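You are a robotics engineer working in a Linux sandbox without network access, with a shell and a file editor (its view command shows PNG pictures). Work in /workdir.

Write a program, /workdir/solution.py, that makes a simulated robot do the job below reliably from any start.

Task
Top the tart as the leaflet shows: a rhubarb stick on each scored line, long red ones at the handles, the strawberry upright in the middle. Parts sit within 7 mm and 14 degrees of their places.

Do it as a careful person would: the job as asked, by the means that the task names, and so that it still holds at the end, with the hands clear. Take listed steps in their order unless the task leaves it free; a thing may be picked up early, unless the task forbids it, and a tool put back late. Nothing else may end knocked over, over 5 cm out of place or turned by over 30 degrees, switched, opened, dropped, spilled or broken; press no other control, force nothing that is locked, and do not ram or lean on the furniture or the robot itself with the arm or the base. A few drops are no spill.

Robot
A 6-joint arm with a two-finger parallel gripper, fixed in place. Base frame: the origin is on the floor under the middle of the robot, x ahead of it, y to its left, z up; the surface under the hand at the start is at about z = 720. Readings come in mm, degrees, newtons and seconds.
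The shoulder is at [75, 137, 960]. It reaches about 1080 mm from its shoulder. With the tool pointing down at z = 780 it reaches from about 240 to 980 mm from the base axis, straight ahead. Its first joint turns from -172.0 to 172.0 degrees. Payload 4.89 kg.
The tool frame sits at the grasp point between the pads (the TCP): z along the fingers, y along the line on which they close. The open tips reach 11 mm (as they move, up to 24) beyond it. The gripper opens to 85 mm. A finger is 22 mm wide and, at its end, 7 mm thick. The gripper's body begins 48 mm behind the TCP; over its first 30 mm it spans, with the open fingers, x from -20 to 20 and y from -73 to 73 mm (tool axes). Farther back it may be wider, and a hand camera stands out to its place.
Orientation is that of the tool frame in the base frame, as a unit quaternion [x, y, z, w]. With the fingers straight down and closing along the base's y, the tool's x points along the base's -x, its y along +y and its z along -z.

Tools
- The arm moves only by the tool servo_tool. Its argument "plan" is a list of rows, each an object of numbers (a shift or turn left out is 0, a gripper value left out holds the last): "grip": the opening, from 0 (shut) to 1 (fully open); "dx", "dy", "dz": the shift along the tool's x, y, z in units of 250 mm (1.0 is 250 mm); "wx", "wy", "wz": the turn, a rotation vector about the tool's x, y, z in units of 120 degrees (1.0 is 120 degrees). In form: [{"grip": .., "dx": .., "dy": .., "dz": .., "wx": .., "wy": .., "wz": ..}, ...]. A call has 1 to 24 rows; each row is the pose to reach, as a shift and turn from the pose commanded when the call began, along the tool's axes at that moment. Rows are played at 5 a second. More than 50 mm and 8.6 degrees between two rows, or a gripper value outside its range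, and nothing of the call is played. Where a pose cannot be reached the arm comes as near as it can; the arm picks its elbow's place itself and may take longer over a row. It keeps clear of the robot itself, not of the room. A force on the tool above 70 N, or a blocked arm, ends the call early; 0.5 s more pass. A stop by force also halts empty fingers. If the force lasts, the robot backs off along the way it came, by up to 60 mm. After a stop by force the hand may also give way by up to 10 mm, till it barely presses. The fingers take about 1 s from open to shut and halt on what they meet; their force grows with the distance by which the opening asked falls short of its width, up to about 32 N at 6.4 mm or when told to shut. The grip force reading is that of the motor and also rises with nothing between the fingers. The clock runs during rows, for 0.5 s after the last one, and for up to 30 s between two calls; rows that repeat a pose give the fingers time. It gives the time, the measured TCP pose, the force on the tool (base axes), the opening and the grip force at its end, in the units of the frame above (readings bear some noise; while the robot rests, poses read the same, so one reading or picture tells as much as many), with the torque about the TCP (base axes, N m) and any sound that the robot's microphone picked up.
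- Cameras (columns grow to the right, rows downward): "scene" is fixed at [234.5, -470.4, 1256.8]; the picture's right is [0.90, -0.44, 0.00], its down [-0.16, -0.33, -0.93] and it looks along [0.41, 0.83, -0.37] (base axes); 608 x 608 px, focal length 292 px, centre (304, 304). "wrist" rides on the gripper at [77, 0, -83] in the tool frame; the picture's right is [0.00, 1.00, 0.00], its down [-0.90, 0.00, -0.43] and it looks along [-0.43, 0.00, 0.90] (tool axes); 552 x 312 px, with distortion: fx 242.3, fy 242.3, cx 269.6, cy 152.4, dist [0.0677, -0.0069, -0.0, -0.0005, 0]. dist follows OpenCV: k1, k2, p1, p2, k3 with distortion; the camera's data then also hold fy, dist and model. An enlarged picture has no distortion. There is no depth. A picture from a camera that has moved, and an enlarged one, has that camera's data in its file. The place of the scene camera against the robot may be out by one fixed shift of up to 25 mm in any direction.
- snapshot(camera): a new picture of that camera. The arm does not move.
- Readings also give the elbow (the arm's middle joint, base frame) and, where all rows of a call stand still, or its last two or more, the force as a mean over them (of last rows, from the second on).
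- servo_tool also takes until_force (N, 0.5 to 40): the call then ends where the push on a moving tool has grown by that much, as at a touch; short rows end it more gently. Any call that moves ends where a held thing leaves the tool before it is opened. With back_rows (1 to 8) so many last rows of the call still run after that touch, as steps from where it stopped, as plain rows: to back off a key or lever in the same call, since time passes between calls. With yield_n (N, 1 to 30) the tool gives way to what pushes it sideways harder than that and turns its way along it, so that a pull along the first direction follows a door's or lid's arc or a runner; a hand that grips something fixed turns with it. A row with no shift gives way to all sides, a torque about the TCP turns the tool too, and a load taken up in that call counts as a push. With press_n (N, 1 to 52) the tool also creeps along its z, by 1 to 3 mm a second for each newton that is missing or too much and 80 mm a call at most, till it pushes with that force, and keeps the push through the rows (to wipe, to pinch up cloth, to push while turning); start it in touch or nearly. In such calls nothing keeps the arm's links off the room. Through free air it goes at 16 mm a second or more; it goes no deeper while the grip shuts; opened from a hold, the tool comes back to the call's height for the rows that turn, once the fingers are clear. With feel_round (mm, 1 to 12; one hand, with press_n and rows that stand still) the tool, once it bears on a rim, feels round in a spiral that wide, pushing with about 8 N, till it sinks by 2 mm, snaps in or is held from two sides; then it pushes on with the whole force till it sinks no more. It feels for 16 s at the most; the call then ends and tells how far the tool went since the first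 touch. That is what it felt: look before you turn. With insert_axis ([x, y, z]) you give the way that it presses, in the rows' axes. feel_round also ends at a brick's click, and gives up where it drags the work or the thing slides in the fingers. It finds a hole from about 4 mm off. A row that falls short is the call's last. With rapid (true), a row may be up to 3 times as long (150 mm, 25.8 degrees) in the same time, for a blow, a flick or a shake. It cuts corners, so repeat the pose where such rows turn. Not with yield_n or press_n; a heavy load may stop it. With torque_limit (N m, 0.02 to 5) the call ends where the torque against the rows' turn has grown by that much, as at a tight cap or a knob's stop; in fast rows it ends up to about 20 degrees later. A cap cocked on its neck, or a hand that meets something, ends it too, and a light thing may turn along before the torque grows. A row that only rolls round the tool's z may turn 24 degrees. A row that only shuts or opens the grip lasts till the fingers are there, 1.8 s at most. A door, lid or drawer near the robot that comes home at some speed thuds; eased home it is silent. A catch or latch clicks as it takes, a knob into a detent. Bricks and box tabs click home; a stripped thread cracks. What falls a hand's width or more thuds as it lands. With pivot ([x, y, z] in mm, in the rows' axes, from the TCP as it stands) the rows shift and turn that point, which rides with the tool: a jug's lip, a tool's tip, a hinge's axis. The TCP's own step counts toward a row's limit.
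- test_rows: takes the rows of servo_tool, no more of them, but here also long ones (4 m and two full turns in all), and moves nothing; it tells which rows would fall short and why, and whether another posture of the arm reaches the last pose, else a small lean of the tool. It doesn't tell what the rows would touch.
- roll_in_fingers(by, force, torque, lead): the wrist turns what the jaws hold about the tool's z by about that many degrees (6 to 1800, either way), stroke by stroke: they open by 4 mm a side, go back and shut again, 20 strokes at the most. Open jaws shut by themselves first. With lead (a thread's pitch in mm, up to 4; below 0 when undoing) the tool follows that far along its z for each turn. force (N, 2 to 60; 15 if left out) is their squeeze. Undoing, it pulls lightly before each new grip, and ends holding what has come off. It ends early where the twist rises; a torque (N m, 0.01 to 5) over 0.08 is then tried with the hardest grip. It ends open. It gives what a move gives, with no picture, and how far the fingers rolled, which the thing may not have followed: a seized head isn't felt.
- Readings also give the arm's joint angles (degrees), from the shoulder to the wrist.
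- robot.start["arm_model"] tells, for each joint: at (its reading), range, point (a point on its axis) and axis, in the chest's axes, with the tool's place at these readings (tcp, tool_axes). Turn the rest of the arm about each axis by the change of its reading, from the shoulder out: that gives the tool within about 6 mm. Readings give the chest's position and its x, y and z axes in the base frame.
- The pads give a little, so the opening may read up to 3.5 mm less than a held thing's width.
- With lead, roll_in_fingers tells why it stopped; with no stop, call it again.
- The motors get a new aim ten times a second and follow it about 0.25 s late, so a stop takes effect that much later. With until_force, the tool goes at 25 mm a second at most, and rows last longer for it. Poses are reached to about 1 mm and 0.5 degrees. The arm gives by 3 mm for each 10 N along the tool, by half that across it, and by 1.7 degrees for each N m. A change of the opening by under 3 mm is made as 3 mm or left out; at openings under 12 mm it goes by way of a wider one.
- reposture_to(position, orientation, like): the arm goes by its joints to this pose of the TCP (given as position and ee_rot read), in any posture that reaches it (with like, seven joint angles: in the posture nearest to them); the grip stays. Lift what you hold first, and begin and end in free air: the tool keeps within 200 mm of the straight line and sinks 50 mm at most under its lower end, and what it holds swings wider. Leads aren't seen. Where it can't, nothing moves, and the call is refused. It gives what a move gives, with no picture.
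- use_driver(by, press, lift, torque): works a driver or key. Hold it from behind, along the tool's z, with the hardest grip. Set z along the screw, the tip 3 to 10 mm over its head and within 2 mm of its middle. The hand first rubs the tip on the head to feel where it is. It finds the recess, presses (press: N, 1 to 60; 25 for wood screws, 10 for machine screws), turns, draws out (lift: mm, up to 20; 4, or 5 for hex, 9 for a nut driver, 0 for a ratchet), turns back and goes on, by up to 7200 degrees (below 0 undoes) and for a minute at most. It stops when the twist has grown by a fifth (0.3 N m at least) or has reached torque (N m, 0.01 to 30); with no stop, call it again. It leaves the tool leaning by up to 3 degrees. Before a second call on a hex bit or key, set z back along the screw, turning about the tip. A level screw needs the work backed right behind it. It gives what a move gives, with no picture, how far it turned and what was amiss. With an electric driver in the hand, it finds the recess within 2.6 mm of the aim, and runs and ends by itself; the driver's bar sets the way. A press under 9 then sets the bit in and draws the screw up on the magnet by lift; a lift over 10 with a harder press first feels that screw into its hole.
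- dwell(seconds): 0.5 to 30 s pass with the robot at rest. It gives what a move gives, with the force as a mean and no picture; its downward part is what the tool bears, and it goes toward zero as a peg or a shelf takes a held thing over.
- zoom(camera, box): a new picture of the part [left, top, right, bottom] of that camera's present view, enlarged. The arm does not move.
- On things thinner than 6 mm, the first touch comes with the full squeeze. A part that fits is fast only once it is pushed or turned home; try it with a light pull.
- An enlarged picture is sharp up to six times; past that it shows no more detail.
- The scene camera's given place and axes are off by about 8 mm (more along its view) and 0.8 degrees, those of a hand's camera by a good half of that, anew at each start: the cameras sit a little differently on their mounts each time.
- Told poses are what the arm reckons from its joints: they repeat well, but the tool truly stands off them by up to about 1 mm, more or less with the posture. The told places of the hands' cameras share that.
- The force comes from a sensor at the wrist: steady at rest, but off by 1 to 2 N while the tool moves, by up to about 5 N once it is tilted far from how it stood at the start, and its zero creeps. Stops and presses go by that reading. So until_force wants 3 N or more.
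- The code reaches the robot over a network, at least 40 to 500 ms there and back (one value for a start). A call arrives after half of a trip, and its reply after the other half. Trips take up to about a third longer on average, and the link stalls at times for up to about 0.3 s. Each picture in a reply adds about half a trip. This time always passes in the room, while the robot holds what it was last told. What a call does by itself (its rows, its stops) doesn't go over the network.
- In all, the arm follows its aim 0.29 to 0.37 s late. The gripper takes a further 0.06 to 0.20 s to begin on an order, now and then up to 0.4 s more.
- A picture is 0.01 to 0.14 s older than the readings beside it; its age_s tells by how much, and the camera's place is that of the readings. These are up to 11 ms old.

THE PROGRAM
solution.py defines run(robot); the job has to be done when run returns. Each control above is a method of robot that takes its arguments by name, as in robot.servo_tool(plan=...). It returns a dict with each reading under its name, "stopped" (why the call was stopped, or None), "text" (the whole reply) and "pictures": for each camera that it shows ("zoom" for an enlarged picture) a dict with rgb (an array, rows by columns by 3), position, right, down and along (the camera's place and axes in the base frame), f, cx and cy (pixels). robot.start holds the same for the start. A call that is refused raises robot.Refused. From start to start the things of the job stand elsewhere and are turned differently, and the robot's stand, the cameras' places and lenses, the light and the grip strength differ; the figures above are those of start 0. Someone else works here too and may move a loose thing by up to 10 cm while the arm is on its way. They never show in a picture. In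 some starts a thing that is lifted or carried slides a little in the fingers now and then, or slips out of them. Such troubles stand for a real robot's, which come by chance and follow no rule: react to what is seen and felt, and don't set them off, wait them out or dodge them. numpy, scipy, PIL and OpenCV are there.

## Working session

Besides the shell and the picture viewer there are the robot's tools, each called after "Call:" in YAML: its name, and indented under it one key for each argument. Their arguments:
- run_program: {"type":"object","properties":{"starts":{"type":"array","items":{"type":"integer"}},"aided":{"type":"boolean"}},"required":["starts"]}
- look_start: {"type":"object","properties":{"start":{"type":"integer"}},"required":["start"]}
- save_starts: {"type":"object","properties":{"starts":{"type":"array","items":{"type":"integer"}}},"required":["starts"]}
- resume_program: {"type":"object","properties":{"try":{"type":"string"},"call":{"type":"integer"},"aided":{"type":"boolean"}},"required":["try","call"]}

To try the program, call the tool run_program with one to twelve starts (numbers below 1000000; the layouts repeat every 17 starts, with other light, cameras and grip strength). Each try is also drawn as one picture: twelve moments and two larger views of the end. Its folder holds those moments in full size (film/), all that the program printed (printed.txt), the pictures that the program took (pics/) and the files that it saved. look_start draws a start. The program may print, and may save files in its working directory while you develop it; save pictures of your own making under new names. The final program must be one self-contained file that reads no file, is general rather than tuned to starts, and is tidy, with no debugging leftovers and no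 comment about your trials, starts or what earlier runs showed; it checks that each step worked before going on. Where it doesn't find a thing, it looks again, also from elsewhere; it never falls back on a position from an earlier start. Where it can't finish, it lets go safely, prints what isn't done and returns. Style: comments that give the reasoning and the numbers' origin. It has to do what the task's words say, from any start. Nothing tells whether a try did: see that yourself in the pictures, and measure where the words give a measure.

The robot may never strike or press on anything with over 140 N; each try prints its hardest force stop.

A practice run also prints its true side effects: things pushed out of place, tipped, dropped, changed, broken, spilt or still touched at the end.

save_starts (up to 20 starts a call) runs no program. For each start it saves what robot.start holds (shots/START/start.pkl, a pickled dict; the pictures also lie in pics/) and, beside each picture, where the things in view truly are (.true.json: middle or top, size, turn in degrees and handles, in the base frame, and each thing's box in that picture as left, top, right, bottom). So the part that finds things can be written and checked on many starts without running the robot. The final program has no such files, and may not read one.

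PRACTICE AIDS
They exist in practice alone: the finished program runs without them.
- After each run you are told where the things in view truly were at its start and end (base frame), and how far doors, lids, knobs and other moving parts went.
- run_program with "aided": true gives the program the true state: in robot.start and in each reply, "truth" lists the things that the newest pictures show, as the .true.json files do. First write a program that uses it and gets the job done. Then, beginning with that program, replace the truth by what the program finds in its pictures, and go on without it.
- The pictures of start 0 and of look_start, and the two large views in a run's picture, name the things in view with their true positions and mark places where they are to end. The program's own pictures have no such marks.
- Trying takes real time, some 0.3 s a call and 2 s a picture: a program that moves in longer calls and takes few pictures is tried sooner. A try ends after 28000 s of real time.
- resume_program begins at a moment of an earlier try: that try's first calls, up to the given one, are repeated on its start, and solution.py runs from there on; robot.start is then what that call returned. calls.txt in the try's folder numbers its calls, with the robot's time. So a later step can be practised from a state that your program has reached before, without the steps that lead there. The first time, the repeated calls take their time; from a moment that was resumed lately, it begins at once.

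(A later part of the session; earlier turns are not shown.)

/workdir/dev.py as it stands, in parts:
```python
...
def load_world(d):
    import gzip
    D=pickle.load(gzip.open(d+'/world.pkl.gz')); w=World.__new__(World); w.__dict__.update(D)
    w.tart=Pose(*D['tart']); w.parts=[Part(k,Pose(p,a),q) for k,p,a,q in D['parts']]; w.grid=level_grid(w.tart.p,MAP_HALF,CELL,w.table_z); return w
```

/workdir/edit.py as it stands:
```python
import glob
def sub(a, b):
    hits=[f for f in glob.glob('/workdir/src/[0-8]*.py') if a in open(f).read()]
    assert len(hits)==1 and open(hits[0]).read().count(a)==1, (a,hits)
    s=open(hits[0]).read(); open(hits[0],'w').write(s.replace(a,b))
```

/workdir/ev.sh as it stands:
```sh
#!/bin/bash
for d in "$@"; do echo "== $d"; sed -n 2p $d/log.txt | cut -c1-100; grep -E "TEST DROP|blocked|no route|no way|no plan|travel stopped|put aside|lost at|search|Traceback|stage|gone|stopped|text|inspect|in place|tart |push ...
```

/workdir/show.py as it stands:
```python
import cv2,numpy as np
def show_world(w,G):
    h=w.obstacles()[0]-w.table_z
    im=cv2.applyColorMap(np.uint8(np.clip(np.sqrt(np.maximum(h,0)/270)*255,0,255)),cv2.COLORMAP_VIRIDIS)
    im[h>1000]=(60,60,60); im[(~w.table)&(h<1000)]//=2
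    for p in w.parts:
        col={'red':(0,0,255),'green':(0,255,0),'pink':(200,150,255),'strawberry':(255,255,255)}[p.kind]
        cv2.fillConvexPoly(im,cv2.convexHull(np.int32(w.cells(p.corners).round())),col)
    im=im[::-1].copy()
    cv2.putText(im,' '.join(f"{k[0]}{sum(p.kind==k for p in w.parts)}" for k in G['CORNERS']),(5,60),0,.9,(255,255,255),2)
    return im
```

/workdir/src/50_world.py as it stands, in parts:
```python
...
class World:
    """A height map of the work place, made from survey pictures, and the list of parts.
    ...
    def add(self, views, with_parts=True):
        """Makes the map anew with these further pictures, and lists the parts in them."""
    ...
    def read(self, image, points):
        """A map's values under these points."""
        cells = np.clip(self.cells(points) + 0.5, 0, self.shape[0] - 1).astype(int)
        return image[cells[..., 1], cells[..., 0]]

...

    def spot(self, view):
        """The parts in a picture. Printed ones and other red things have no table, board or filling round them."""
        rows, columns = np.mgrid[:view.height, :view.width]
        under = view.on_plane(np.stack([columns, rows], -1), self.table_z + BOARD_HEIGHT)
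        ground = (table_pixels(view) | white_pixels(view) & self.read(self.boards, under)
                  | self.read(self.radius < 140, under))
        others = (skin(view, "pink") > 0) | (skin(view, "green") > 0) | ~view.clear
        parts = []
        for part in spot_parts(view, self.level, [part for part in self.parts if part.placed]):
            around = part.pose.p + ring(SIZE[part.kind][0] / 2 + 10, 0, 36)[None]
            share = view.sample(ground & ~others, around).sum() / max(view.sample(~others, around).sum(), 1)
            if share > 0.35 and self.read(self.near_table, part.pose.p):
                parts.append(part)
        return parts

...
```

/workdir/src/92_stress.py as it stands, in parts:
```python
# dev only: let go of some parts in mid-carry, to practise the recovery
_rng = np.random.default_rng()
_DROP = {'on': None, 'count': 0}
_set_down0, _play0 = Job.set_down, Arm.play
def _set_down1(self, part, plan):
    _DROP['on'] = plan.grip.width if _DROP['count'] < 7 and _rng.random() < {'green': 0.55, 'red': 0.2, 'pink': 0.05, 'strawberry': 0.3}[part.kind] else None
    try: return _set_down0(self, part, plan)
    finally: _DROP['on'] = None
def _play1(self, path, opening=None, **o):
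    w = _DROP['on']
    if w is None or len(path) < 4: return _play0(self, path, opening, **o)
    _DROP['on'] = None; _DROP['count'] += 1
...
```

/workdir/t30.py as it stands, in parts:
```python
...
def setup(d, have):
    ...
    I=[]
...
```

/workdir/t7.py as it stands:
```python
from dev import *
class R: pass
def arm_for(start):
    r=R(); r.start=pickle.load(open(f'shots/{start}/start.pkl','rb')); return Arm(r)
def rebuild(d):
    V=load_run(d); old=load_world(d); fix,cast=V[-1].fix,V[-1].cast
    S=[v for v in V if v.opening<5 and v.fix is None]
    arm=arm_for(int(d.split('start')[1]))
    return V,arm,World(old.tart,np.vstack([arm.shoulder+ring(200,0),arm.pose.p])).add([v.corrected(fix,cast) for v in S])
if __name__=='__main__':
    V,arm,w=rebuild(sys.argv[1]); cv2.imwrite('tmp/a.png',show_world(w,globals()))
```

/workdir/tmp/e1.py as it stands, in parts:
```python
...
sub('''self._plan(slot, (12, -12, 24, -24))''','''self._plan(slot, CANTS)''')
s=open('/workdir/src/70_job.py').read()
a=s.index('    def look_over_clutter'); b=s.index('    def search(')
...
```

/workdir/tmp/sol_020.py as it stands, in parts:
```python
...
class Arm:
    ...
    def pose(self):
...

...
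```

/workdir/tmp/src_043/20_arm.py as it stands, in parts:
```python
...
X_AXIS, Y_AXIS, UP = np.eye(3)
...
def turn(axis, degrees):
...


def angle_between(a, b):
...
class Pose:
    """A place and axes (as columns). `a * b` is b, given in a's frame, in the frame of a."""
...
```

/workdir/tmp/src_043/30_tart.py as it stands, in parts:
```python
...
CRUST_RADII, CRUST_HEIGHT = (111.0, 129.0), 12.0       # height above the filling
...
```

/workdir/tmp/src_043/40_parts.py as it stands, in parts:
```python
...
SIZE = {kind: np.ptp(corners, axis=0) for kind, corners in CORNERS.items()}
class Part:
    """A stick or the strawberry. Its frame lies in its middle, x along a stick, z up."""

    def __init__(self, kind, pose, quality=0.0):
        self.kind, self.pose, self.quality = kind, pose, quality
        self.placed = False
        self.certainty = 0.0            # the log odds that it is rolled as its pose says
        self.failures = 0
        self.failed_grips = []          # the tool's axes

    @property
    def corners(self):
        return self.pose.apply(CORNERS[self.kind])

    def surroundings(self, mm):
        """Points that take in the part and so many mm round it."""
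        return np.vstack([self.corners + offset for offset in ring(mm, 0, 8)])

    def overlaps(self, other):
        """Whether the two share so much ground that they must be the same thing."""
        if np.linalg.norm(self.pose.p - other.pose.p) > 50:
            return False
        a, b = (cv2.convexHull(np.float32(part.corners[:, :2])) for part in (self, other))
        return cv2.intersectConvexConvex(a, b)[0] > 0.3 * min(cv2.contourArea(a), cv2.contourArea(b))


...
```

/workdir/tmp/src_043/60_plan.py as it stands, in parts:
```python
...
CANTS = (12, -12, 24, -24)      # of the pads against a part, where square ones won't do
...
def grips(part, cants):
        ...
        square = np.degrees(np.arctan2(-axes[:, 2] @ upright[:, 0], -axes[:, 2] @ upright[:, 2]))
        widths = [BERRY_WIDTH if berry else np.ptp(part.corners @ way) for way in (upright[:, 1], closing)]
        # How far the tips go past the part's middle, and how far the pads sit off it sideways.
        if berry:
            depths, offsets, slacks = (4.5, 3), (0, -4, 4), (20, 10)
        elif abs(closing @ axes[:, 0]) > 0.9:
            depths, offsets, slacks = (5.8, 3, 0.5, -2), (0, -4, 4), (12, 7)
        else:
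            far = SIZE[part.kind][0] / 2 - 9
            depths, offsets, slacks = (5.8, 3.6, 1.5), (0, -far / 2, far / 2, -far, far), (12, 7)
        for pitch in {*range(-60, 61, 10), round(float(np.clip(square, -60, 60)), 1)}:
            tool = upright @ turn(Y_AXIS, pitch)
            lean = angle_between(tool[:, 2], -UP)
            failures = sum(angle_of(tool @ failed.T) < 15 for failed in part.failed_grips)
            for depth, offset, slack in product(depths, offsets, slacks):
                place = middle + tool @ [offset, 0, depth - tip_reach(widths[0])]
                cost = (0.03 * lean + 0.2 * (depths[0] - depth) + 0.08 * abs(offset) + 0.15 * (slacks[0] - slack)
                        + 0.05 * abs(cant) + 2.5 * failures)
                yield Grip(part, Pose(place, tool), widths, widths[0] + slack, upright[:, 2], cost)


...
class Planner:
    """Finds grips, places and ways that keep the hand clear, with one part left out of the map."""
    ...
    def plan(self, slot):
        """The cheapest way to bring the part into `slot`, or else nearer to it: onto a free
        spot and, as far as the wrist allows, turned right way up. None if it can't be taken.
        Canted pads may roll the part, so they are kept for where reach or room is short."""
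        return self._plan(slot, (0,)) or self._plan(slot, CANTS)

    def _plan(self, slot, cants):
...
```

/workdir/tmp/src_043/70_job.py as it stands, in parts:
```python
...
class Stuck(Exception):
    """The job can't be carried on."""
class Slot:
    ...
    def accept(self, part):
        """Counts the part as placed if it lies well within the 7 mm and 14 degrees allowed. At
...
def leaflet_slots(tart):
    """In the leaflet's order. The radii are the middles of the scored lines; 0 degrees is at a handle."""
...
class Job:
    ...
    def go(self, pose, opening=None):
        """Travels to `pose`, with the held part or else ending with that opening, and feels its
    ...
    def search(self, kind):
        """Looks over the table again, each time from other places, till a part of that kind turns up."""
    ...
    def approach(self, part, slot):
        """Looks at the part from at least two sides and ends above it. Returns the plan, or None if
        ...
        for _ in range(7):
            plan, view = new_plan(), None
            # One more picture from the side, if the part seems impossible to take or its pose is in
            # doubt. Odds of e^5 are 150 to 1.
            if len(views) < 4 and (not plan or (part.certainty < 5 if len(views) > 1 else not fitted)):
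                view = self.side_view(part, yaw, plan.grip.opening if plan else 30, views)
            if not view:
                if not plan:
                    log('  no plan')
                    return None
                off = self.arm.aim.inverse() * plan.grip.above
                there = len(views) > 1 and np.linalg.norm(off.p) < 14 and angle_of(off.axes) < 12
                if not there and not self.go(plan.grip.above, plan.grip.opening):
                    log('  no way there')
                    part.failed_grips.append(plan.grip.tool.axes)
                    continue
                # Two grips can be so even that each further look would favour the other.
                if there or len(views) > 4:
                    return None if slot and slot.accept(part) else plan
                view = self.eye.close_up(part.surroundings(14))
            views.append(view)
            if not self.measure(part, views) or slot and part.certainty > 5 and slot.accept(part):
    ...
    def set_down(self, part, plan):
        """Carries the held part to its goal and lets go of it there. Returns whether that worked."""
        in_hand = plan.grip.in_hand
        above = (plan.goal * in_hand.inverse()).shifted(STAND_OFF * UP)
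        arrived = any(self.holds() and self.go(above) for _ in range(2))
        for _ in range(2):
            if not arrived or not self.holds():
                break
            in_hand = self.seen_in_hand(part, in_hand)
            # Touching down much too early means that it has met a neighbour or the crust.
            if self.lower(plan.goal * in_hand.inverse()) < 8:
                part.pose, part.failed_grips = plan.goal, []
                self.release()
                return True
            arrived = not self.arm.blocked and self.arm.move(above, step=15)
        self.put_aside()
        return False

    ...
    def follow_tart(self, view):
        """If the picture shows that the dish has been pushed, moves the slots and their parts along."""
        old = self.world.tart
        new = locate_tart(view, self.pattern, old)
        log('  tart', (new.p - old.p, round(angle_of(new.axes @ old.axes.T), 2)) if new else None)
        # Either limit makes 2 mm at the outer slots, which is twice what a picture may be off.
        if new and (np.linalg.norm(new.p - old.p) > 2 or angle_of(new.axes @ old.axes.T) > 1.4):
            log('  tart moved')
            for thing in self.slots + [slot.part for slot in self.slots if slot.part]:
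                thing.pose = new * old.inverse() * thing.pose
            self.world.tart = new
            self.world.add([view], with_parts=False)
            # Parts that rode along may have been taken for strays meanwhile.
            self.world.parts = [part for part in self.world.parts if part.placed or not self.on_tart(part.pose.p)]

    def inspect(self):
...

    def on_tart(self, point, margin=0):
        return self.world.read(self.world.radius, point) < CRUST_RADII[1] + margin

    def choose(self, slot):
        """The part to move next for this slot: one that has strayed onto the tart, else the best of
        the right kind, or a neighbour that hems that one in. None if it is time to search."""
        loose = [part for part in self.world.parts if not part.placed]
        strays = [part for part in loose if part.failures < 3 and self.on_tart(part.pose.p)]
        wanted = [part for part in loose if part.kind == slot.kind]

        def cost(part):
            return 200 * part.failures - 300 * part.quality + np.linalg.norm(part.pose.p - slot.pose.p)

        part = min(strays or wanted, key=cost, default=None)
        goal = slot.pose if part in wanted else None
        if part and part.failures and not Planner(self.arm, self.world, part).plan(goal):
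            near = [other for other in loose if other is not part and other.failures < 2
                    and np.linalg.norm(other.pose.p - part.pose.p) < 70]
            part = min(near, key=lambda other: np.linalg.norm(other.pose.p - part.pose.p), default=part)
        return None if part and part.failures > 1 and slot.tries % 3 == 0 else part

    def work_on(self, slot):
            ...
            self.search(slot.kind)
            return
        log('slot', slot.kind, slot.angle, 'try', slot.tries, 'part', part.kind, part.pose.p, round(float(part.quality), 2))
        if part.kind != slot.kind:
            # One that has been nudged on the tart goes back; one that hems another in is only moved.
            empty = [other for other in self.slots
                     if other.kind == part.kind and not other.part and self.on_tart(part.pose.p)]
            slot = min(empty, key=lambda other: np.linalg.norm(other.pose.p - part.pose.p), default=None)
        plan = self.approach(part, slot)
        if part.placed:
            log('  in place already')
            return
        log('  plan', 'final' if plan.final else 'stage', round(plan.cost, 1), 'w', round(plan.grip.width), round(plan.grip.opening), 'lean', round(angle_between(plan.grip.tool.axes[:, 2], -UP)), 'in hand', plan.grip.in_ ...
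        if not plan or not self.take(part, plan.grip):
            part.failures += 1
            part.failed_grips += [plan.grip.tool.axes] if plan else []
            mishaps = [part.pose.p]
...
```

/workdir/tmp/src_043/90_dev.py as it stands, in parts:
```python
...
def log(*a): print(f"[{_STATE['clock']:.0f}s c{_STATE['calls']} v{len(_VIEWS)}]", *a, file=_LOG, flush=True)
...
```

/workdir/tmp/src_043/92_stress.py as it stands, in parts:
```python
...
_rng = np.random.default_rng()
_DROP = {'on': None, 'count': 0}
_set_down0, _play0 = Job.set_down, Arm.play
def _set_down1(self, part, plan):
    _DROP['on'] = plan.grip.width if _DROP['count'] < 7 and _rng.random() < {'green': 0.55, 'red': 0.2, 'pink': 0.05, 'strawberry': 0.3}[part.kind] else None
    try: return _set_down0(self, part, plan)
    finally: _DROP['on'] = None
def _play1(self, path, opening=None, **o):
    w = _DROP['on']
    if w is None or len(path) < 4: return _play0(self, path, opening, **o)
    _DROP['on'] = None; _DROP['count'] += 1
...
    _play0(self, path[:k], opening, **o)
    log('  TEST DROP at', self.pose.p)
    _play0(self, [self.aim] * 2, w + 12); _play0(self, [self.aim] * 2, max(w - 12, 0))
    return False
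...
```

```bash
cd /workdir && cat > tmp/e6.py <<'E'
import sys,re; sys.path.insert(0,'/workdir')
from edit import sub
# --- parts
sub('''    def surroundings(self, mm):
''','''    @property
    def footprint(self):
        return cv2.convexHull(np.float32(self.corners[:, :2]))

    def surroundings(self, mm):
''')
sub('''        a, b = (cv2.convexHull(np.float32(part.corners[:, :2])) for part in (self, other))
        return cv2.intersectConvexConvex(a, b)[0] > 0.3 * min(cv2.contourArea(a), cv2.contourArea(b))
''','''        a, b = self.footprint, other.footprint
        return cv2.intersectConvexConvex(a, b)[0] > 0.3 * min(cv2.contourArea(a), cv2.contourArea(b))

    def gap(self, other):
        """The room between the two, seen from above."""
        a, b = self.footprint, other.footprint
        return -max(cv2.pointPolygonTest(outline, point, True)
                    for outline, points in ((a, b), (b, a)) for point in points[:, 0].tolist())
''')
# --- on_tart belongs to the map
sub('''    def on_tart(self, point, margin=0):
        return self.world.read(self.world.radius, point) < CRUST_RADII[1] + margin

''','')
sub('''    def spot(self, view):
''','''    def on_tart(self, point, margin=0):
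        return self.read(self.radius, point) < CRUST_RADII[1] + margin

    def spot(self, view):
''')
s=open('/workdir/src/70_job.py').read().replace('self.on_tart(','self.world.on_tart('); open('/workdir/src/70_job.py','w').write(s)
sub('''            self.world.tart = new
            self.world.add([view], with_parts=False)
            # Parts that rode along may have been taken for strays meanwhile.
            self.world.parts = [part for part in self.world.parts if part.placed or not self.world.on_tart(part.pose.p)]
''','''            world.tart = new
            world.add([view], with_parts=False)
            # Parts that rode along may have been taken for strays meanwhile.
            world.parts = [part for part in world.parts if part.placed or not world.on_tart(part.pose.p)]
''')
sub('''        old = self.world.tart
        new = locate_tart''','''        world, old = self.world, self.world.tart
        new = locate_tart''')
# --- grips
sub('''            far = SIZE[part.kind][0] / 2 - 9
            depths, offsets, slacks = (5.8, 3.6, 1.5), (0, -far / 2, far / 2, -far, far), (12, 7)
''','''            far = SIZE[part.kind][0] / 2 - 9
            depths, slacks = (5.8, 3.6, 1.5), (12, 7)
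            offsets = (0, -far / 2, far / 2, -far, far, -far - 11, far + 11)      # the last two hold it by 9 mm
''')
sub('''                        + 0.05 * abs(cant) + 2.5 * failures)
''','''                        + 0.05 * abs(cant) + 2.5 * failures + 10 * (abs(offset) > SIZE[part.kind][0] / 2))
''')
sub('''        Canted pads may roll the part, so they are kept for where reach or room is short."""
        return self._plan(slot, (0,)) or self._plan(slot, CANTS)
''','''        Canted pads may roll the part or squeeze it out, so they are kept for where reach or
        room is short; on the tart, for when nothing else has helped."""
        plan = self._plan(slot, (0,))
        if plan or self.part.failures < 2 and self.world.on_tart(self.part.pose.p):
            return plan
        return self._plan(slot, CANTS)
''')
# --- job
sub('''                    log('  no plan')
                    return None
''','''                    log('  no plan')
                    if slot:            # if it is only a little off its place, it had better stay
                        slot.misses += 1
                        slot.accept(part)
                    return None
''')
sub('''                part.pose, part.failed_grips = plan.goal, []
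''','''                part.pose, part.failures, part.failed_grips = plan.goal, 0, []
''')
s=open('/workdir/src/70_job.py').read()
a=s.index('    def choose(self, slot):'); b=s.index('        plan = self.approach(part, slot)')
s=s[:a]+'''    def in_the_way(self, part):
        """The nearest neighbour that can be taken away to make room, or None. An open finger
        needs some 15 mm, and that neighbour may need as much itself."""
        near = [other for other in self.world.parts if other is not part and other.failures < 2]
        near = sorted((other for other in near if part.gap(other) < 30), key=part.gap)
        return next((other for other in near if Planner(self.arm, self.world, other).plan(None)), None)

    def choose(self, slot):
        """The next move for this slot's sake: a part, and its slot or None for a free spot. Parts
        that have strayed onto the tart come first, then the best of the right kind; where that
        can't be taken, a neighbour has to go. Gives no part if it is time to search."""
        loose = [part for part in self.world.parts if not part.placed]
        strays = [part for part in loose if part.failures < 3 and self.world.on_tart(part.pose.p)]
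        wanted = [part for part in loose if part.kind == slot.kind]

        def cost(part):
            return 200 * part.failures - 300 * part.quality + np.linalg.norm(part.pose.p - slot.pose.p)

        part, goal = min(strays or wanted, key=cost, default=None), slot
        if part is None:
            return None, None
        if self.world.on_tart(part.pose.p):
            empty = [other for other in self.slots if other.kind == part.kind and not other.part]
            goal = min(empty, key=lambda other: np.linalg.norm(other.pose.p - part.pose.p), default=None)
        if part.failures > 1 or part.failures and not Planner(self.arm, self.world, part).plan(goal and goal.pose):
            if neighbour := self.in_the_way(part):
                log('making room for', part.kind, part.pose.p, 'gap', round(part.gap(neighbour), 1), 'placed', neighbour.placed)
                part.failures = 1
                return neighbour, None
        return (None, None) if part.failures > 1 and slot.tries % 3 == 0 else (part, goal)

    def work_on(self, wanted):
        """One move towards filling the `wanted` slot."""
        part, slot = self.choose(wanted)
        if part is None:
            self.search(wanted.kind)
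            return
        log('slot', wanted.kind, wanted.angle, 'try', wanted.tries, 'part', part.kind, part.pose.p, round(float(part.quality), 2), 'to', slot and slot.angle)
        if part.placed:
            next(other for other in self.slots if other.part is part).part, part.placed = None, False
'''+s[b:]
open('/workdir/src/70_job.py','w').write(s)
E
python3 tmp/e6.py && cat > t31.py <<'E'
from t30 import *
V,w,slots=setup('runs/043_start25',lambda s:not(s.kind=='green' and s.angle==330))
job=Job.__new__(Job); job.arm=arm_for(8); job.world=w; job.slots=slots
for s,p in zip([s for s in slots if not(s.kind=='green' and s.angle==330)],w.parts): s.part=p
def setp(k,a,pos,yaw):
    s=next(s for s in slots if s.kind==k and s.angle==a); s.part.pose=Pose(pos,turn(UP,yaw))
setp('pink',30,[457,556,749.6],163); setp('pink',330,[488,589,749.6],-67); setp('green',30,[414,569,749.6],-23)
g=Part('green',Pose([457,574,750.6],turn(UP,-17)@turn(X_AXIS,-102))); g.failures=1; w.parts.append(g)
for i in range(8):
    t=time.time(); slots[-1].tries=1; part,goal=job.choose(slots[-1]); print(part.kind,part.pose.p,goal,round(time.time()-t,1))
    if part is g:
        pl=Planner(job.arm,w,g).plan(goal.pose); print(pl and (pl.cost,pl.grip.width,pl.grip.in_hand.p)); break
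    w.parts.remove(part); next(s for s in slots if s.part is part).part=None
E
python3 t31.py
```

```text
green [457.  574.  750.6] the green stick 330 degrees from the handle 0.9
(np.float64(33.174354174079504), np.float64(16.050000000000068), array([27.  , -0.  , 22.79]))
```

```bash
cd /workdir && cat t23.py; sed -n 22,62p src/60_plan.py; ls -d runs/04[0-3]*
```

```text
from dev import *
from multiprocessing import Pool
class R: pass
DIRS=np.array([unit(d) for d in product((-1,0,1),repeat=3)])
def job(d):
    global WRIST_BALLS
    n=int(d.split('start')[1]); r=R(); r.start=pickle.load(open(f'shots/{n%17}/start.pkl','rb')); arm=Arm(r)
    w=load_world(d); slots=leaflet_slots(w.tart); out=[]
    for p in w.parts:
        s=next(s for s in slots if s.kind==p.kind); c=[]
        for radii in ((66,66,66),(66,95,95)):
            WRIST_BALLS=np.multiply.outer(radii,DIRS)
            pl=Planner(arm,w,p).plan(s.pose); c.append(round(float(pl.cost),1) if pl else None)
        if c[0]!=c[1] or c[0] is None: out.append((p.kind,p.pose.p[:2].round().tolist(),c))
    return d[5:],n%17,out
with Pool(4) as P:
    for r in P.imap(job,sorted(glob.glob('runs/034_*')+glob.glob('runs/035_*'))): print(*r,flush=True)


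def grips(part, cants):
    """Grips by the sides, by the ends, or by back and underside, with the tool leaning about the
    line on which the fingers close, and the pads canted against the part by each of `cants`.
    Deep, centred, upright and untried ones cost least."""
    axes, berry = part.pose.axes, part.kind == "strawberry"
    middle = part.pose.apply([0, 0, -5 * berry])      # where it is widest
    if not berry:
        ways = [sign * axis for axis in axes.T for sign in (1, -1)]
    elif axes[2, 2] > 0.9:
        ways = [heading(yaw) for yaw in range(0, 360, 30)]
    else:
        ways = [sign * unit(np.cross(UP, axes[:, 2])) for sign in (1, -1)]
    for closing, cant in product(ways, cants):
        if abs(closing[2]) > 0.6:
            continue
        down = unit(closing * closing[2] - UP)
        upright = np.column_stack([np.cross(closing, down), closing, down]) @ turn(X_AXIS, cant)
        square = np.degrees(np.arctan2(-axes[:, 2] @ upright[:, 0], -axes[:, 2] @ upright[:, 2]))
        widths = [BERRY_WIDTH if berry else np.ptp(part.corners @ way) for way in (upright[:, 1], closing)]
        # How far the tips go past the part's middle, and how far the pads sit off it sideways.
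        if berry:
            depths, offsets, slacks = (4.5, 3), (0, -4, 4), (20, 10)
        elif abs(closing @ axes[:, 0]) > 0.9:
            depths, offsets, slacks = (5.8, 3, 0.5, -2), (0, -4, 4), (12, 7)
        else:
            far = SIZE[part.kind][0] / 2 - 9
            depths, slacks = (5.8, 3.6, 1.5), (12, 7)
            offsets = (0, -far / 2, far / 2, -far, far, -far - 11, far + 11)      # the last two hold it by 9 mm
        for pitch in {*range(-60, 61, 10), round(float(np.clip(square, -60, 60)), 1)}:
            tool = upright @ turn(Y_AXIS, pitch)
            lean = angle_between(tool[:, 2], -UP)
            failures = sum(angle_of(tool @ failed.T) < 15 for failed in part.failed_grips)
            for depth, offset, slack in product(depths, offsets, slacks):
                place = middle + tool @ [offset, 0, depth - tip_reach(widths[0])]
                cost = (0.03 * lean + 0.2 * (depths[0] - depth) + 0.08 * abs(offset) + 0.15 * (slacks[0] - slack)
                        + 0.05 * abs(cant) + 2.5 * failures + 10 * (abs(offset) > SIZE[part.kind][0] / 2))
                yield Grip(part, Pose(place, tool), widths, widths[0] + slack, upright[:, 2], cost)


runs/040_start115
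runs/040_start132
runs/040_start98
runs/041_start101
runs/041_start102
runs/041_start105
runs/041_start112
runs/041_start113
runs/041_start114
runs/041_start126
runs/041_start150
runs/041_start90
runs/041_start91
runs/041_start93
runs/041_start94
runs/042_start0
runs/042_start1
runs/042_start2
runs/042_start3
runs/042_start5
runs/042_start94
runs/043_start23
runs/043_start24
runs/043_start25
runs/043_start27
runs/043_start28
runs/043_start29
runs/043_start30
runs/043_start31
```

```bash
cd /workdir && cat > tmp/e7.py <<'E'
import sys,re; sys.path.insert(0,'/workdir')
from edit import sub
sub('''    axes, berry = part.pose.axes, part.kind == "strawberry"
    middle''','''    axes, berry, half = part.pose.axes, part.kind == "strawberry", SIZE[part.kind][0] / 2
    middle''')
sub('''        # How far the tips go past the part's middle, and how far the pads sit off it sideways.
''','''        lengthwise = not berry and abs(closing @ axes[:, 0]) < 0.9
        # How far the tips go past the part's middle, and how far the pads sit off it sideways.
''')
sub('''        elif abs(closing @ axes[:, 0]) > 0.9:
            depths, offsets, slacks = (5.8, 3, 0.5, -2), (0, -4, 4), (12, 7)
        else:
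            far = SIZE[part.kind][0] / 2 - 9
            depths, slacks = (5.8, 3.6, 1.5), (12, 7)
            offsets = (0, -far / 2, far / 2, -far, far, -far - 11, far + 11)      # the last two hold it by 9 mm
''','''        elif lengthwise:
            far, very_end = half - 9, half + 2
            depths, slacks = (5.8, 3.6, 1.5), (12, 7)
            offsets = (0, -far / 2, far / 2, -far, far, -very_end, very_end)
        else:
            depths, offsets, slacks = (5.8, 3, 0.5, -2), (0, -4, 4), (12, 7)
''')
sub('''            for depth, offset, slack in product(depths, offsets, slacks):
                place''','''            core_x, _, core_z = np.outer(axes[:, 0] @ tool, np.arange(0.5 - half, half))
            for depth, offset, slack in product(depths, offsets, slacks):
                if lengthwise and np.sum((np.abs(core_x - offset) < 11) & (core_z < depth)) < 6:
                    continue                          # under 6 mm of its length would lie between the pads
                place''')
sub('''10 * (abs(offset) > SIZE[part.kind][0] / 2))''','''10 * (abs(offset) > half))''')
E
python3 tmp/e7.py && python3 t31.py && cat > t32.py <<'E'
import sys,glob
from multiprocessing import Pool
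import dev
from dev import *
from t7 import arm_for
OLD={}
for f in sorted(glob.glob('tmp/src_043/[0-8]*.py')): exec(compile(open(f).read(),f,'exec'),OLD)
def job(d):
    n=int(d.split('start')[1]); arm=arm_for(n%17); w=load_world(d); slots=leaflet_slots(w.tart); out=[]; T=[0,0]
    for p in w.parts:
        s=next(s for s in slots if s.kind==p.kind); c=[]
        for i,P in enumerate((OLD['Planner'],Planner)):
            t=time.process_time(); pl=P(arm,w,p).plan(s.pose); T[i]+=time.process_time()-t
            c.append((round(float(pl.cost),1),round(pl.grip.width),round(angle_between(pl.grip.tool.axes[:,2],-UP)),round(pl.grip.in_hand.p[0])) if pl else None)
        if c[0]!=c[1] or c[0] is None: out.append((p.kind,c))
    return d[5:],n%17,np.round(T),out
with Pool(4) as P:
    for r in P.imap(job,sorted(glob.glob('runs/04[0-3]_*'))): print(*r,flush=True)
E
nproc; OMP_NUM_THREADS=1 timeout 560 python3 t32.py
```

```text
making room for green [457.  574.  750.6] gap -0.2 placed True
green [414.  569.  749.6] None 2.0
making room for green [457.  574.  750.6] gap 0.3 placed True
red [437.24 610.23 749.56] None 2.2
green [457.  574.  750.6] the green stick 30 degrees from the handle 0.6
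(np.float64(30.51247411658705), np.float64(16.050000000000068), array([-27.  ,   0.  ,  18.49]))
2
040_start115 13 [17. 18.] [('green', [None, None]), ('green', [None, None]), ('pink', [None, None]), ('green', [(5.5, 19, 30, 16), (10.9, 50, 0, 0)]), ('red', [(4.3, 19, 30, 16), (9.7, 50, 0, 0)])]
040_start132 13 [16. 18.] [('green', [None, None]), ('pink', [None, None]), ('green', [(5.5, 19, 30, 16), None])]
040_start98 13 [17. 20.] [('green', [None, None]), ('green', [None, None]), ('pink', [None, None]), ('green', [(5.5, 19, 30, 16), None])]
041_start101 16 [10. 11.] []
041_start102 0 [10. 12.] [('green', [(14.0, 19, 50, -16), (15.7, 19, 51, -8)])]
041_start105 3 [10. 12.] [('red', [(4.3, 19, 30, -16), None]), ('green', [(4.4, 19, 30, 16), (11.4, 50, 10, -4)])]
041_start112 10 [10. 11.] [('green', [(4.3, 19, 30, 16), (9.7, 50, 0, 0)])]
041_start113 11 [10. 10.] [('green', [(4.3, 19, 30, -16), (9.8, 50, 0, 0)])]
041_start114 12 [ 9. 12.] [('green', [(15.0, 19, 50, -16), None]), ('red', [(4.3, 19, 30, -16), (8.4, 50, 0, 4)]), ('green', [(4.5, 19, 30, 16), (9.6, 50, 0, 0)])]
041_start126 7 [13. 18.] [('red', [(4.5, 19, 30, 16), None]), ('green', [(4.6, 19, 30, 16), None]), ('pink', [None, None])]
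041_start150 14 [15. 15.] [('green', [None, None]), ('green', [(4.5, 19, 30, 16), (9.9, 50, 0, 0)])]
041_start90 5 [10. 10.] [('red', [(4.4, 19, 30, 16), (9.6, 50, 0, 0)])]
041_start91 6 [10. 13.] [('green', [(13.7, 19, 50, -16), None])]
041_start93 8 [11.  9.] [('pink', [(11.8, 35, 12, 0), (14.4, 16, 10, 18)])]
041_start94 9 [8. 9.] []
042_start0 0 [11. 12.] [('green', [None, None]), ('green', [(14.0, 19, 50, -16), (15.7, 19, 51, -8)])]
042_start1 1 [ 9. 11.] [('red', [(4.5, 19, 30, 16), (13.6, 19, 32, 16)])]
042_start2 2 [9. 9.] []
042_start3 3 [ 9. 11.] [('red', [(4.3, 19, 30, -16), None]), ('green', [(4.4, 19, 30, 16), (10.9, 50, 0, 0)])]
042_start5 5 [9. 9.] []
042_start94 9 [10. 11.] []
043_start23 6 [10. 14.] [('green', [(13.7, 19, 50, -16), None])]
043_start24 7 [14. 20.] [('green', [(4.6, 19, 30, 16), None]), ('red', [(4.3, 19, 30, -16), None]), ('pink', [None, None])]
043_start25 8 [16. 18.] [('pink', [None, (15.0, 17, 23, 18)]), ('pink', [None, None])]
043_start27 10 [13. 13.] [('green', [(4.4, 19, 10, -16), (10.1, 50, 20, 0)]), ('green', [(4.3, 19, 30, 16), (9.7, 50, 0, 0)])]
043_start28 11 [11. 12.] [('green', [(4.3, 19, 30, -16), (9.8, 50, 0, 0)])]
043_start29 12 [12. 12.] [('green', [(15.8, 19, 41, 16), None]), ('red', [(4.3, 19, 30, -16), (8.4, 50, 0, 4)]), ('green', [(4.5, 19, 30, 16), (9.6, 50, 0, 0)])]
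043_start30 13 [15. 17.] [('green', [None, None]), ('pink', [None, None]), ('green', [(5.5, 19, 30, 16), (11.2, 50, 0, -4)])]
043_start31 14 [14. 13.] [('red', [(5.0, 19, 12, -16), (14.8, 19, 0, -27)]), ('green', [None, None]), ('green', [(4.5, 19, 30, 16), (9.9, 50, 0, 0)])]
```

```bash
cd /workdir && cat > t33.py <<'E'
import glob,re,collections
R=collections.defaultdict(lambda:[0,0,[]])
for f in sorted(glob.glob('runs/03[0-9]_*/log.txt')+glob.glob('runs/04[0-3]_*/log.txt')):
    L=open(f).read().split('\n')
    for i,l in enumerate(L):
        m=re.search(r'plan (\w+) [\d.]+ w (\d+) (\d+) lean (\d+) in hand \[ *(\S+) +(\S+) +(\S+?) *\]',l)
        if not m: continue
        nxt=[]
        for k in L[i+1:i+40]:
            if ' slot ' in k: break
            nxt.append(k)
        t='\n'.join(nxt)
        if 'TEST DROP' in t or 'berry' in t: continue
        w=int(m[2]); key=('side' if w<25 else 'end'+('C' if w in(34,35,36,37,52,53,54) else ''), int(round(int(m[4])/10)*10), abs(round(float(m[5]))))
        bad='touch' not in t or 'lost at' in t
        R[key][0]+=1; R[key][1]+=bad
        if bad: R[key][2].append(f[5:-8].replace('_start','/')+('B' if 'blocked on' in t else 'S' if 'lost at' in t else 'G'))
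for k in sorted(R): print(k,R[k][:2],R[k][2][:6])
E
python3 t33.py
```

```text
('end', 0, 0) [12, 0] []
('end', 0, 4) [7, 0] []
('end', 10, 0) [20, 1] ['041/113B']
('end', 10, 4) [57, 2] ['034/79B', '043/28B']
('end', 20, 0) [37, 1] ['034/79B']
('end', 20, 4) [17, 0] []
('end', 30, 0) [30, 0] []
('end', 30, 4) [16, 2] ['034/79B', '040/115B']
('end', 40, 0) [23, 0] []
('end', 40, 4) [5, 0] []
('end', 50, 4) [11, 0] []
('end', 60, 4) [4, 0] []
('endC', 10, 0) [1, 0] []
('endC', 30, 4) [1, 0] []
('side', 0, 0) [566, 4] ['030/62S', '030/63S', '034/76B', '043/30S']
('side', 0, 4) [25, 0] []
('side', 0, 7) [220, 3] ['030/60S', '034/68G', '043/24G']
('side', 0, 8) [54, 2] ['043/30S', '043/30S']
('side', 10, 0) [63, 1] ['034/75G']
('side', 10, 4) [10, 0] []
('side', 10, 7) [9, 0] []
('side', 10, 8) [34, 0] []
('side', 20, 0) [27, 0] []
('side', 20, 4) [3, 1] ['030/57G']
('side', 20, 7) [3, 0] []
('side', 20, 8) [8, 0] []
('side', 20, 16) [1, 0] []
('side', 30, 0) [19, 1] ['034/79G']
('side', 30, 4) [3, 0] []
('side', 30, 7) [1, 0] []
('side', 30, 8) [6, 0] []
('side', 30, 16) [4, 0] []
('side', 40, 4) [1, 0] []
('side', 40, 7) [6, 0] []
('side', 40, 8) [2, 0] []
('side', 40, 16) [3, 1] ['034/82G']
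('side', 50, 7) [2, 0] []
('side', 50, 8) [7, 0] []
('side', 50, 16) [5, 3] ['034/82G', '035/99S', '041/150G']
('side', 60, 0) [1, 0] []
```

```bash
cd /workdir && cat > tmp/e8.py <<'E'
import sys,re; sys.path.insert(0,'/workdir')
from edit import sub
sub('''                if lengthwise and np.sum((np.abs(core_x - offset) < 11) & (core_z < depth)) < 6:
                    continue                          # under 6 mm of its length would lie between the pads
''','''                # How much of the 22 mm pads meets its flanks, 3 mm above its core. A short hold is a last resort.
                hold = np.sum((np.abs(core_x - offset) < 11) & (core_z < depth + 3)) if lengthwise else 22
''')
sub('''10 * (abs(offset) > half))
                yield Grip''','''10 * (hold < 11))
                if hold > 2:
                    yield Grip''')
E
python3 tmp/e8.py && sed -n 24,66p src/60_plan.py && python3 t31.py && OMP_NUM_THREADS=1 timeout 560 python3 t32.py
```

```text
def grips(part, cants):
    """Grips by the sides, by the ends, or by back and underside, with the tool leaning about the
    line on which the fingers close, and the pads canted against the part by each of `cants`.
    Deep, centred, upright and untried ones cost least."""
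    axes, berry, half = part.pose.axes, part.kind == "strawberry", SIZE[part.kind][0] / 2
    middle = part.pose.apply([0, 0, -5 * berry])      # where it is widest
    if not berry:
        ways = [sign * axis for axis in axes.T for sign in (1, -1)]
    elif axes[2, 2] > 0.9:
        ways = [heading(yaw) for yaw in range(0, 360, 30)]
    else:
        ways = [sign * unit(np.cross(UP, axes[:, 2])) for sign in (1, -1)]
    for closing, cant in product(ways, cants):
        if abs(closing[2]) > 0.6:
            continue
        down = unit(closing * closing[2] - UP)
        upright = np.column_stack([np.cross(closing, down), closing, down]) @ turn(X_AXIS, cant)
        square = np.degrees(np.arctan2(-axes[:, 2] @ upright[:, 0], -axes[:, 2] @ upright[:, 2]))
        widths = [BERRY_WIDTH if berry else np.ptp(part.corners @ way) for way in (upright[:, 1], closing)]
        lengthwise = not berry and abs(closing @ axes[:, 0]) < 0.9
        # How far the tips go past the part's middle, and how far the pads sit off it sideways.
        if berry:
            depths, offsets, slacks = (4.5, 3), (0, -4, 4), (20, 10)
        elif lengthwise:
            far, very_end = half - 9, half + 2
            depths, slacks = (5.8, 3.6, 1.5), (12, 7)
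            offsets = (0, -far / 2, far / 2, -far, far, -very_end, very_end)
        else:
            depths, offsets, slacks = (5.8, 3, 0.5, -2), (0, -4, 4), (12, 7)
        for pitch in {*range(-60, 61, 10), round(float(np.clip(square, -60, 60)), 1)}:
            tool = upright @ turn(Y_AXIS, pitch)
            lean = angle_between(tool[:, 2], -UP)
            failures = sum(angle_of(tool @ failed.T) < 15 for failed in part.failed_grips)
            core_x, _, core_z = np.outer(axes[:, 0] @ tool, np.arange(0.5 - half, half))
            for depth, offset, slack in product(depths, offsets, slacks):
                # How much of the 22 mm pads meets its flanks, 3 mm above its core. A short hold is a last resort.
                hold = np.sum((np.abs(core_x - offset) < 11) & (core_z < depth + 3)) if lengthwise else 22
                place = middle + tool @ [offset, 0, depth - tip_reach(widths[0])]
                cost = (0.03 * lean + 0.2 * (depths[0] - depth) + 0.08 * abs(offset) + 0.15 * (slacks[0] - slack)
                        + 0.05 * abs(cant) + 2.5 * failures + 10 * (hold < 11))
                if hold > 2:
                    yield Grip(part, Pose(place, tool), widths, widths[0] + slack, upright[:, 2], cost)

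making room for green [457.  574.  750.6] gap -0.2 placed True
green [414.  569.  749.6] None 2.3
making room for green [457.  574.  750.6] gap 0.3 placed True
red [437.24 610.23 749.56] None 2.3
green [457.  574.  750.6] the green stick 30 degrees from the handle 0.8
(np.float64(30.51247411658705), np.float64(16.050000000000068), array([-27.  ,   0.  ,  18.49]))
040_start115 13 [18. 17.] [('green', [None, None]), ('green', [None, None]), ('pink', [None, (15.0, 16, 20, 18)]), ('green', [(5.5, 19, 30, 16), (10.9, 50, 0, 0)]), ('red', [(4.3, 19, 30, 16), (9.7, 50, 0, 0)])]
040_start132 13 [16. 16.] [('green', [None, None]), ('pink', [None, (15.0, 16, 20, 18)]), ('green', [(5.5, 19, 30, 16), (15.5, 19, 30, 16)])]
040_start98 13 [17. 17.] [('green', [None, None]), ('green', [None, None]), ('pink', [None, (15.0, 16, 20, 18)]), ('green', [(5.5, 19, 30, 16), (15.5, 19, 30, 16)])]
041_start101 16 [10. 12.] []
041_start102 0 [9. 9.] [('green', [(14.0, 19, 50, -16), (24.0, 19, 50, -16)])]
041_start105 3 [10. 11.] [('red', [(4.3, 19, 30, -16), (14.3, 19, 30, -16)]), ('green', [(4.4, 19, 30, 16), (11.4, 50, 10, -4)])]
041_start112 10 [11. 12.] [('green', [(4.3, 19, 30, 16), (9.7, 50, 0, 0)])]
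041_start113 11 [10. 11.] [('green', [(4.3, 19, 30, -16), (9.8, 50, 0, 0)])]
041_start114 12 [10. 13.] [('green', [(15.0, 19, 50, -16), None]), ('red', [(4.3, 19, 30, -16), (8.4, 50, 0, 4)]), ('green', [(4.5, 19, 30, 16), (9.6, 50, 0, 0)])]
041_start126 7 [13. 14.] [('red', [(4.5, 19, 30, 16), (14.5, 19, 30, 16)]), ('green', [(4.6, 19, 30, 16), (14.6, 19, 30, 16)]), ('pink', [None, None])]
041_start150 14 [14. 15.] [('green', [None, None]), ('green', [(4.5, 19, 30, 16), (9.9, 50, 0, 0)])]
041_start90 5 [10. 12.] [('red', [(4.4, 19, 30, 16), (9.6, 50, 0, 0)])]
041_start91 6 [10. 13.] [('green', [(13.7, 19, 50, -16), None])]
041_start93 8 [12. 11.] [('pink', [(11.8, 35, 12, 0), (14.4, 16, 10, 18)])]
041_start94 9 [10. 11.] []
042_start0 0 [13. 14.] [('green', [None, None]), ('green', [(14.0, 19, 50, -16), (24.0, 19, 50, -16)])]
042_start1 1 [ 9. 10.] [('red', [(4.5, 19, 30, 16), (14.5, 19, 30, 16)])]
042_start2 2 [11. 13.] []
042_start3 3 [11. 12.] [('red', [(4.3, 19, 30, -16), (14.3, 19, 30, -16)]), ('green', [(4.4, 19, 30, 16), (10.9, 50, 0, 0)])]
042_start5 5 [11. 12.] []
042_start94 9 [11. 12.] []
043_start23 6 [11. 15.] [('green', [(13.7, 19, 50, -16), None])]
043_start24 7 [13. 15.] [('green', [(4.6, 19, 30, 16), (14.6, 19, 30, 16)]), ('red', [(4.3, 19, 30, -16), (14.3, 19, 30, -16)]), ('pink', [None, None])]
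043_start25 8 [16. 18.] [('pink', [None, (15.0, 17, 23, 18)]), ('pink', [None, None])]
043_start27 10 [11. 12.] [('green', [(4.3, 19, 30, 16), (9.7, 50, 0, 0)])]
043_start28 11 [11. 12.] [('green', [(4.3, 19, 30, -16), (9.8, 50, 0, 0)])]
043_start29 12 [13. 15.] [('green', [(15.8, 19, 41, 16), None]), ('red', [(4.3, 19, 30, -16), (8.4, 50, 0, 4)]), ('green', [(4.5, 19, 30, 16), (9.6, 50, 0, 0)])]
043_start30 13 [14. 15.] [('green', [None, None]), ('pink', [None, (15.0, 16, 20, 18)]), ('green', [(5.5, 19, 30, 16), (11.2, 50, 0, -4)])]
043_start31 14 [14. 13.] [('red', [(5.0, 19, 12, -16), (14.8, 19, 0, -27)]), ('green', [None, None]), ('green', [(4.5, 19, 30, 16), (9.9, 50, 0, 0)])]
```

```bash
cd /workdir && python3 - <<'E'
s=open('src/92_stress.py').read()
s=s.replace("""    _DROP['on'] = None; _DROP['count'] += 1
    k = int(np.clip(round(_rng.uniform(0.3, 0.9) * len(path)), 1, len(path)))
""","""    _DROP['on'] = None
    high = [i + 1 for i, p in enumerate(path) if p.p[2] > 800]
    inner = [k for k in high if np.linalg.norm(path[k - 1].p[:2] - _DROP['tart'][:2]) < 90]
    if not high: return _play0(self, path, opening, **o)
    _DROP['count'] += 1; k = int(_rng.choice(inner if inner and _rng.random() < 0.6 else high))
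""")
s=s.replace("    try: return _set_down0","    _DROP['tart'] = self.world.tart.p\n    try: return _set_down0")
s+='''_work0 = Job.work_on
def _work1(self, slot):
    if time.process_time() > 1100: raise Stuck('test took too long')
    return _work0(self, slot)
Job.work_on = _work1
_fit0 = World.fit; _FITS = []
def _fit1(self, part, views):
    _FITS.append(dict(part=(part.kind, part.pose.p, part.pose.axes), views=[getattr(v, 'index', None) for v in views], others=[(p.kind, p.pose.p, p.pose.axes, p.placed) for p in self.parts if p is not part]))
    pickle.dump(_FITS, open('fits.pkl', 'wb'))
    return _fit0(self, part, views)
World.fit = _fit1
'''
open('src/92_stress.py','w').write(s)
E
sed -i 's/TEST DROP|/TEST DROP|making room|/' ev.sh; ./build.sh src/90_dev.py src/92_stress.py
```

```text
2096 solution.py
```

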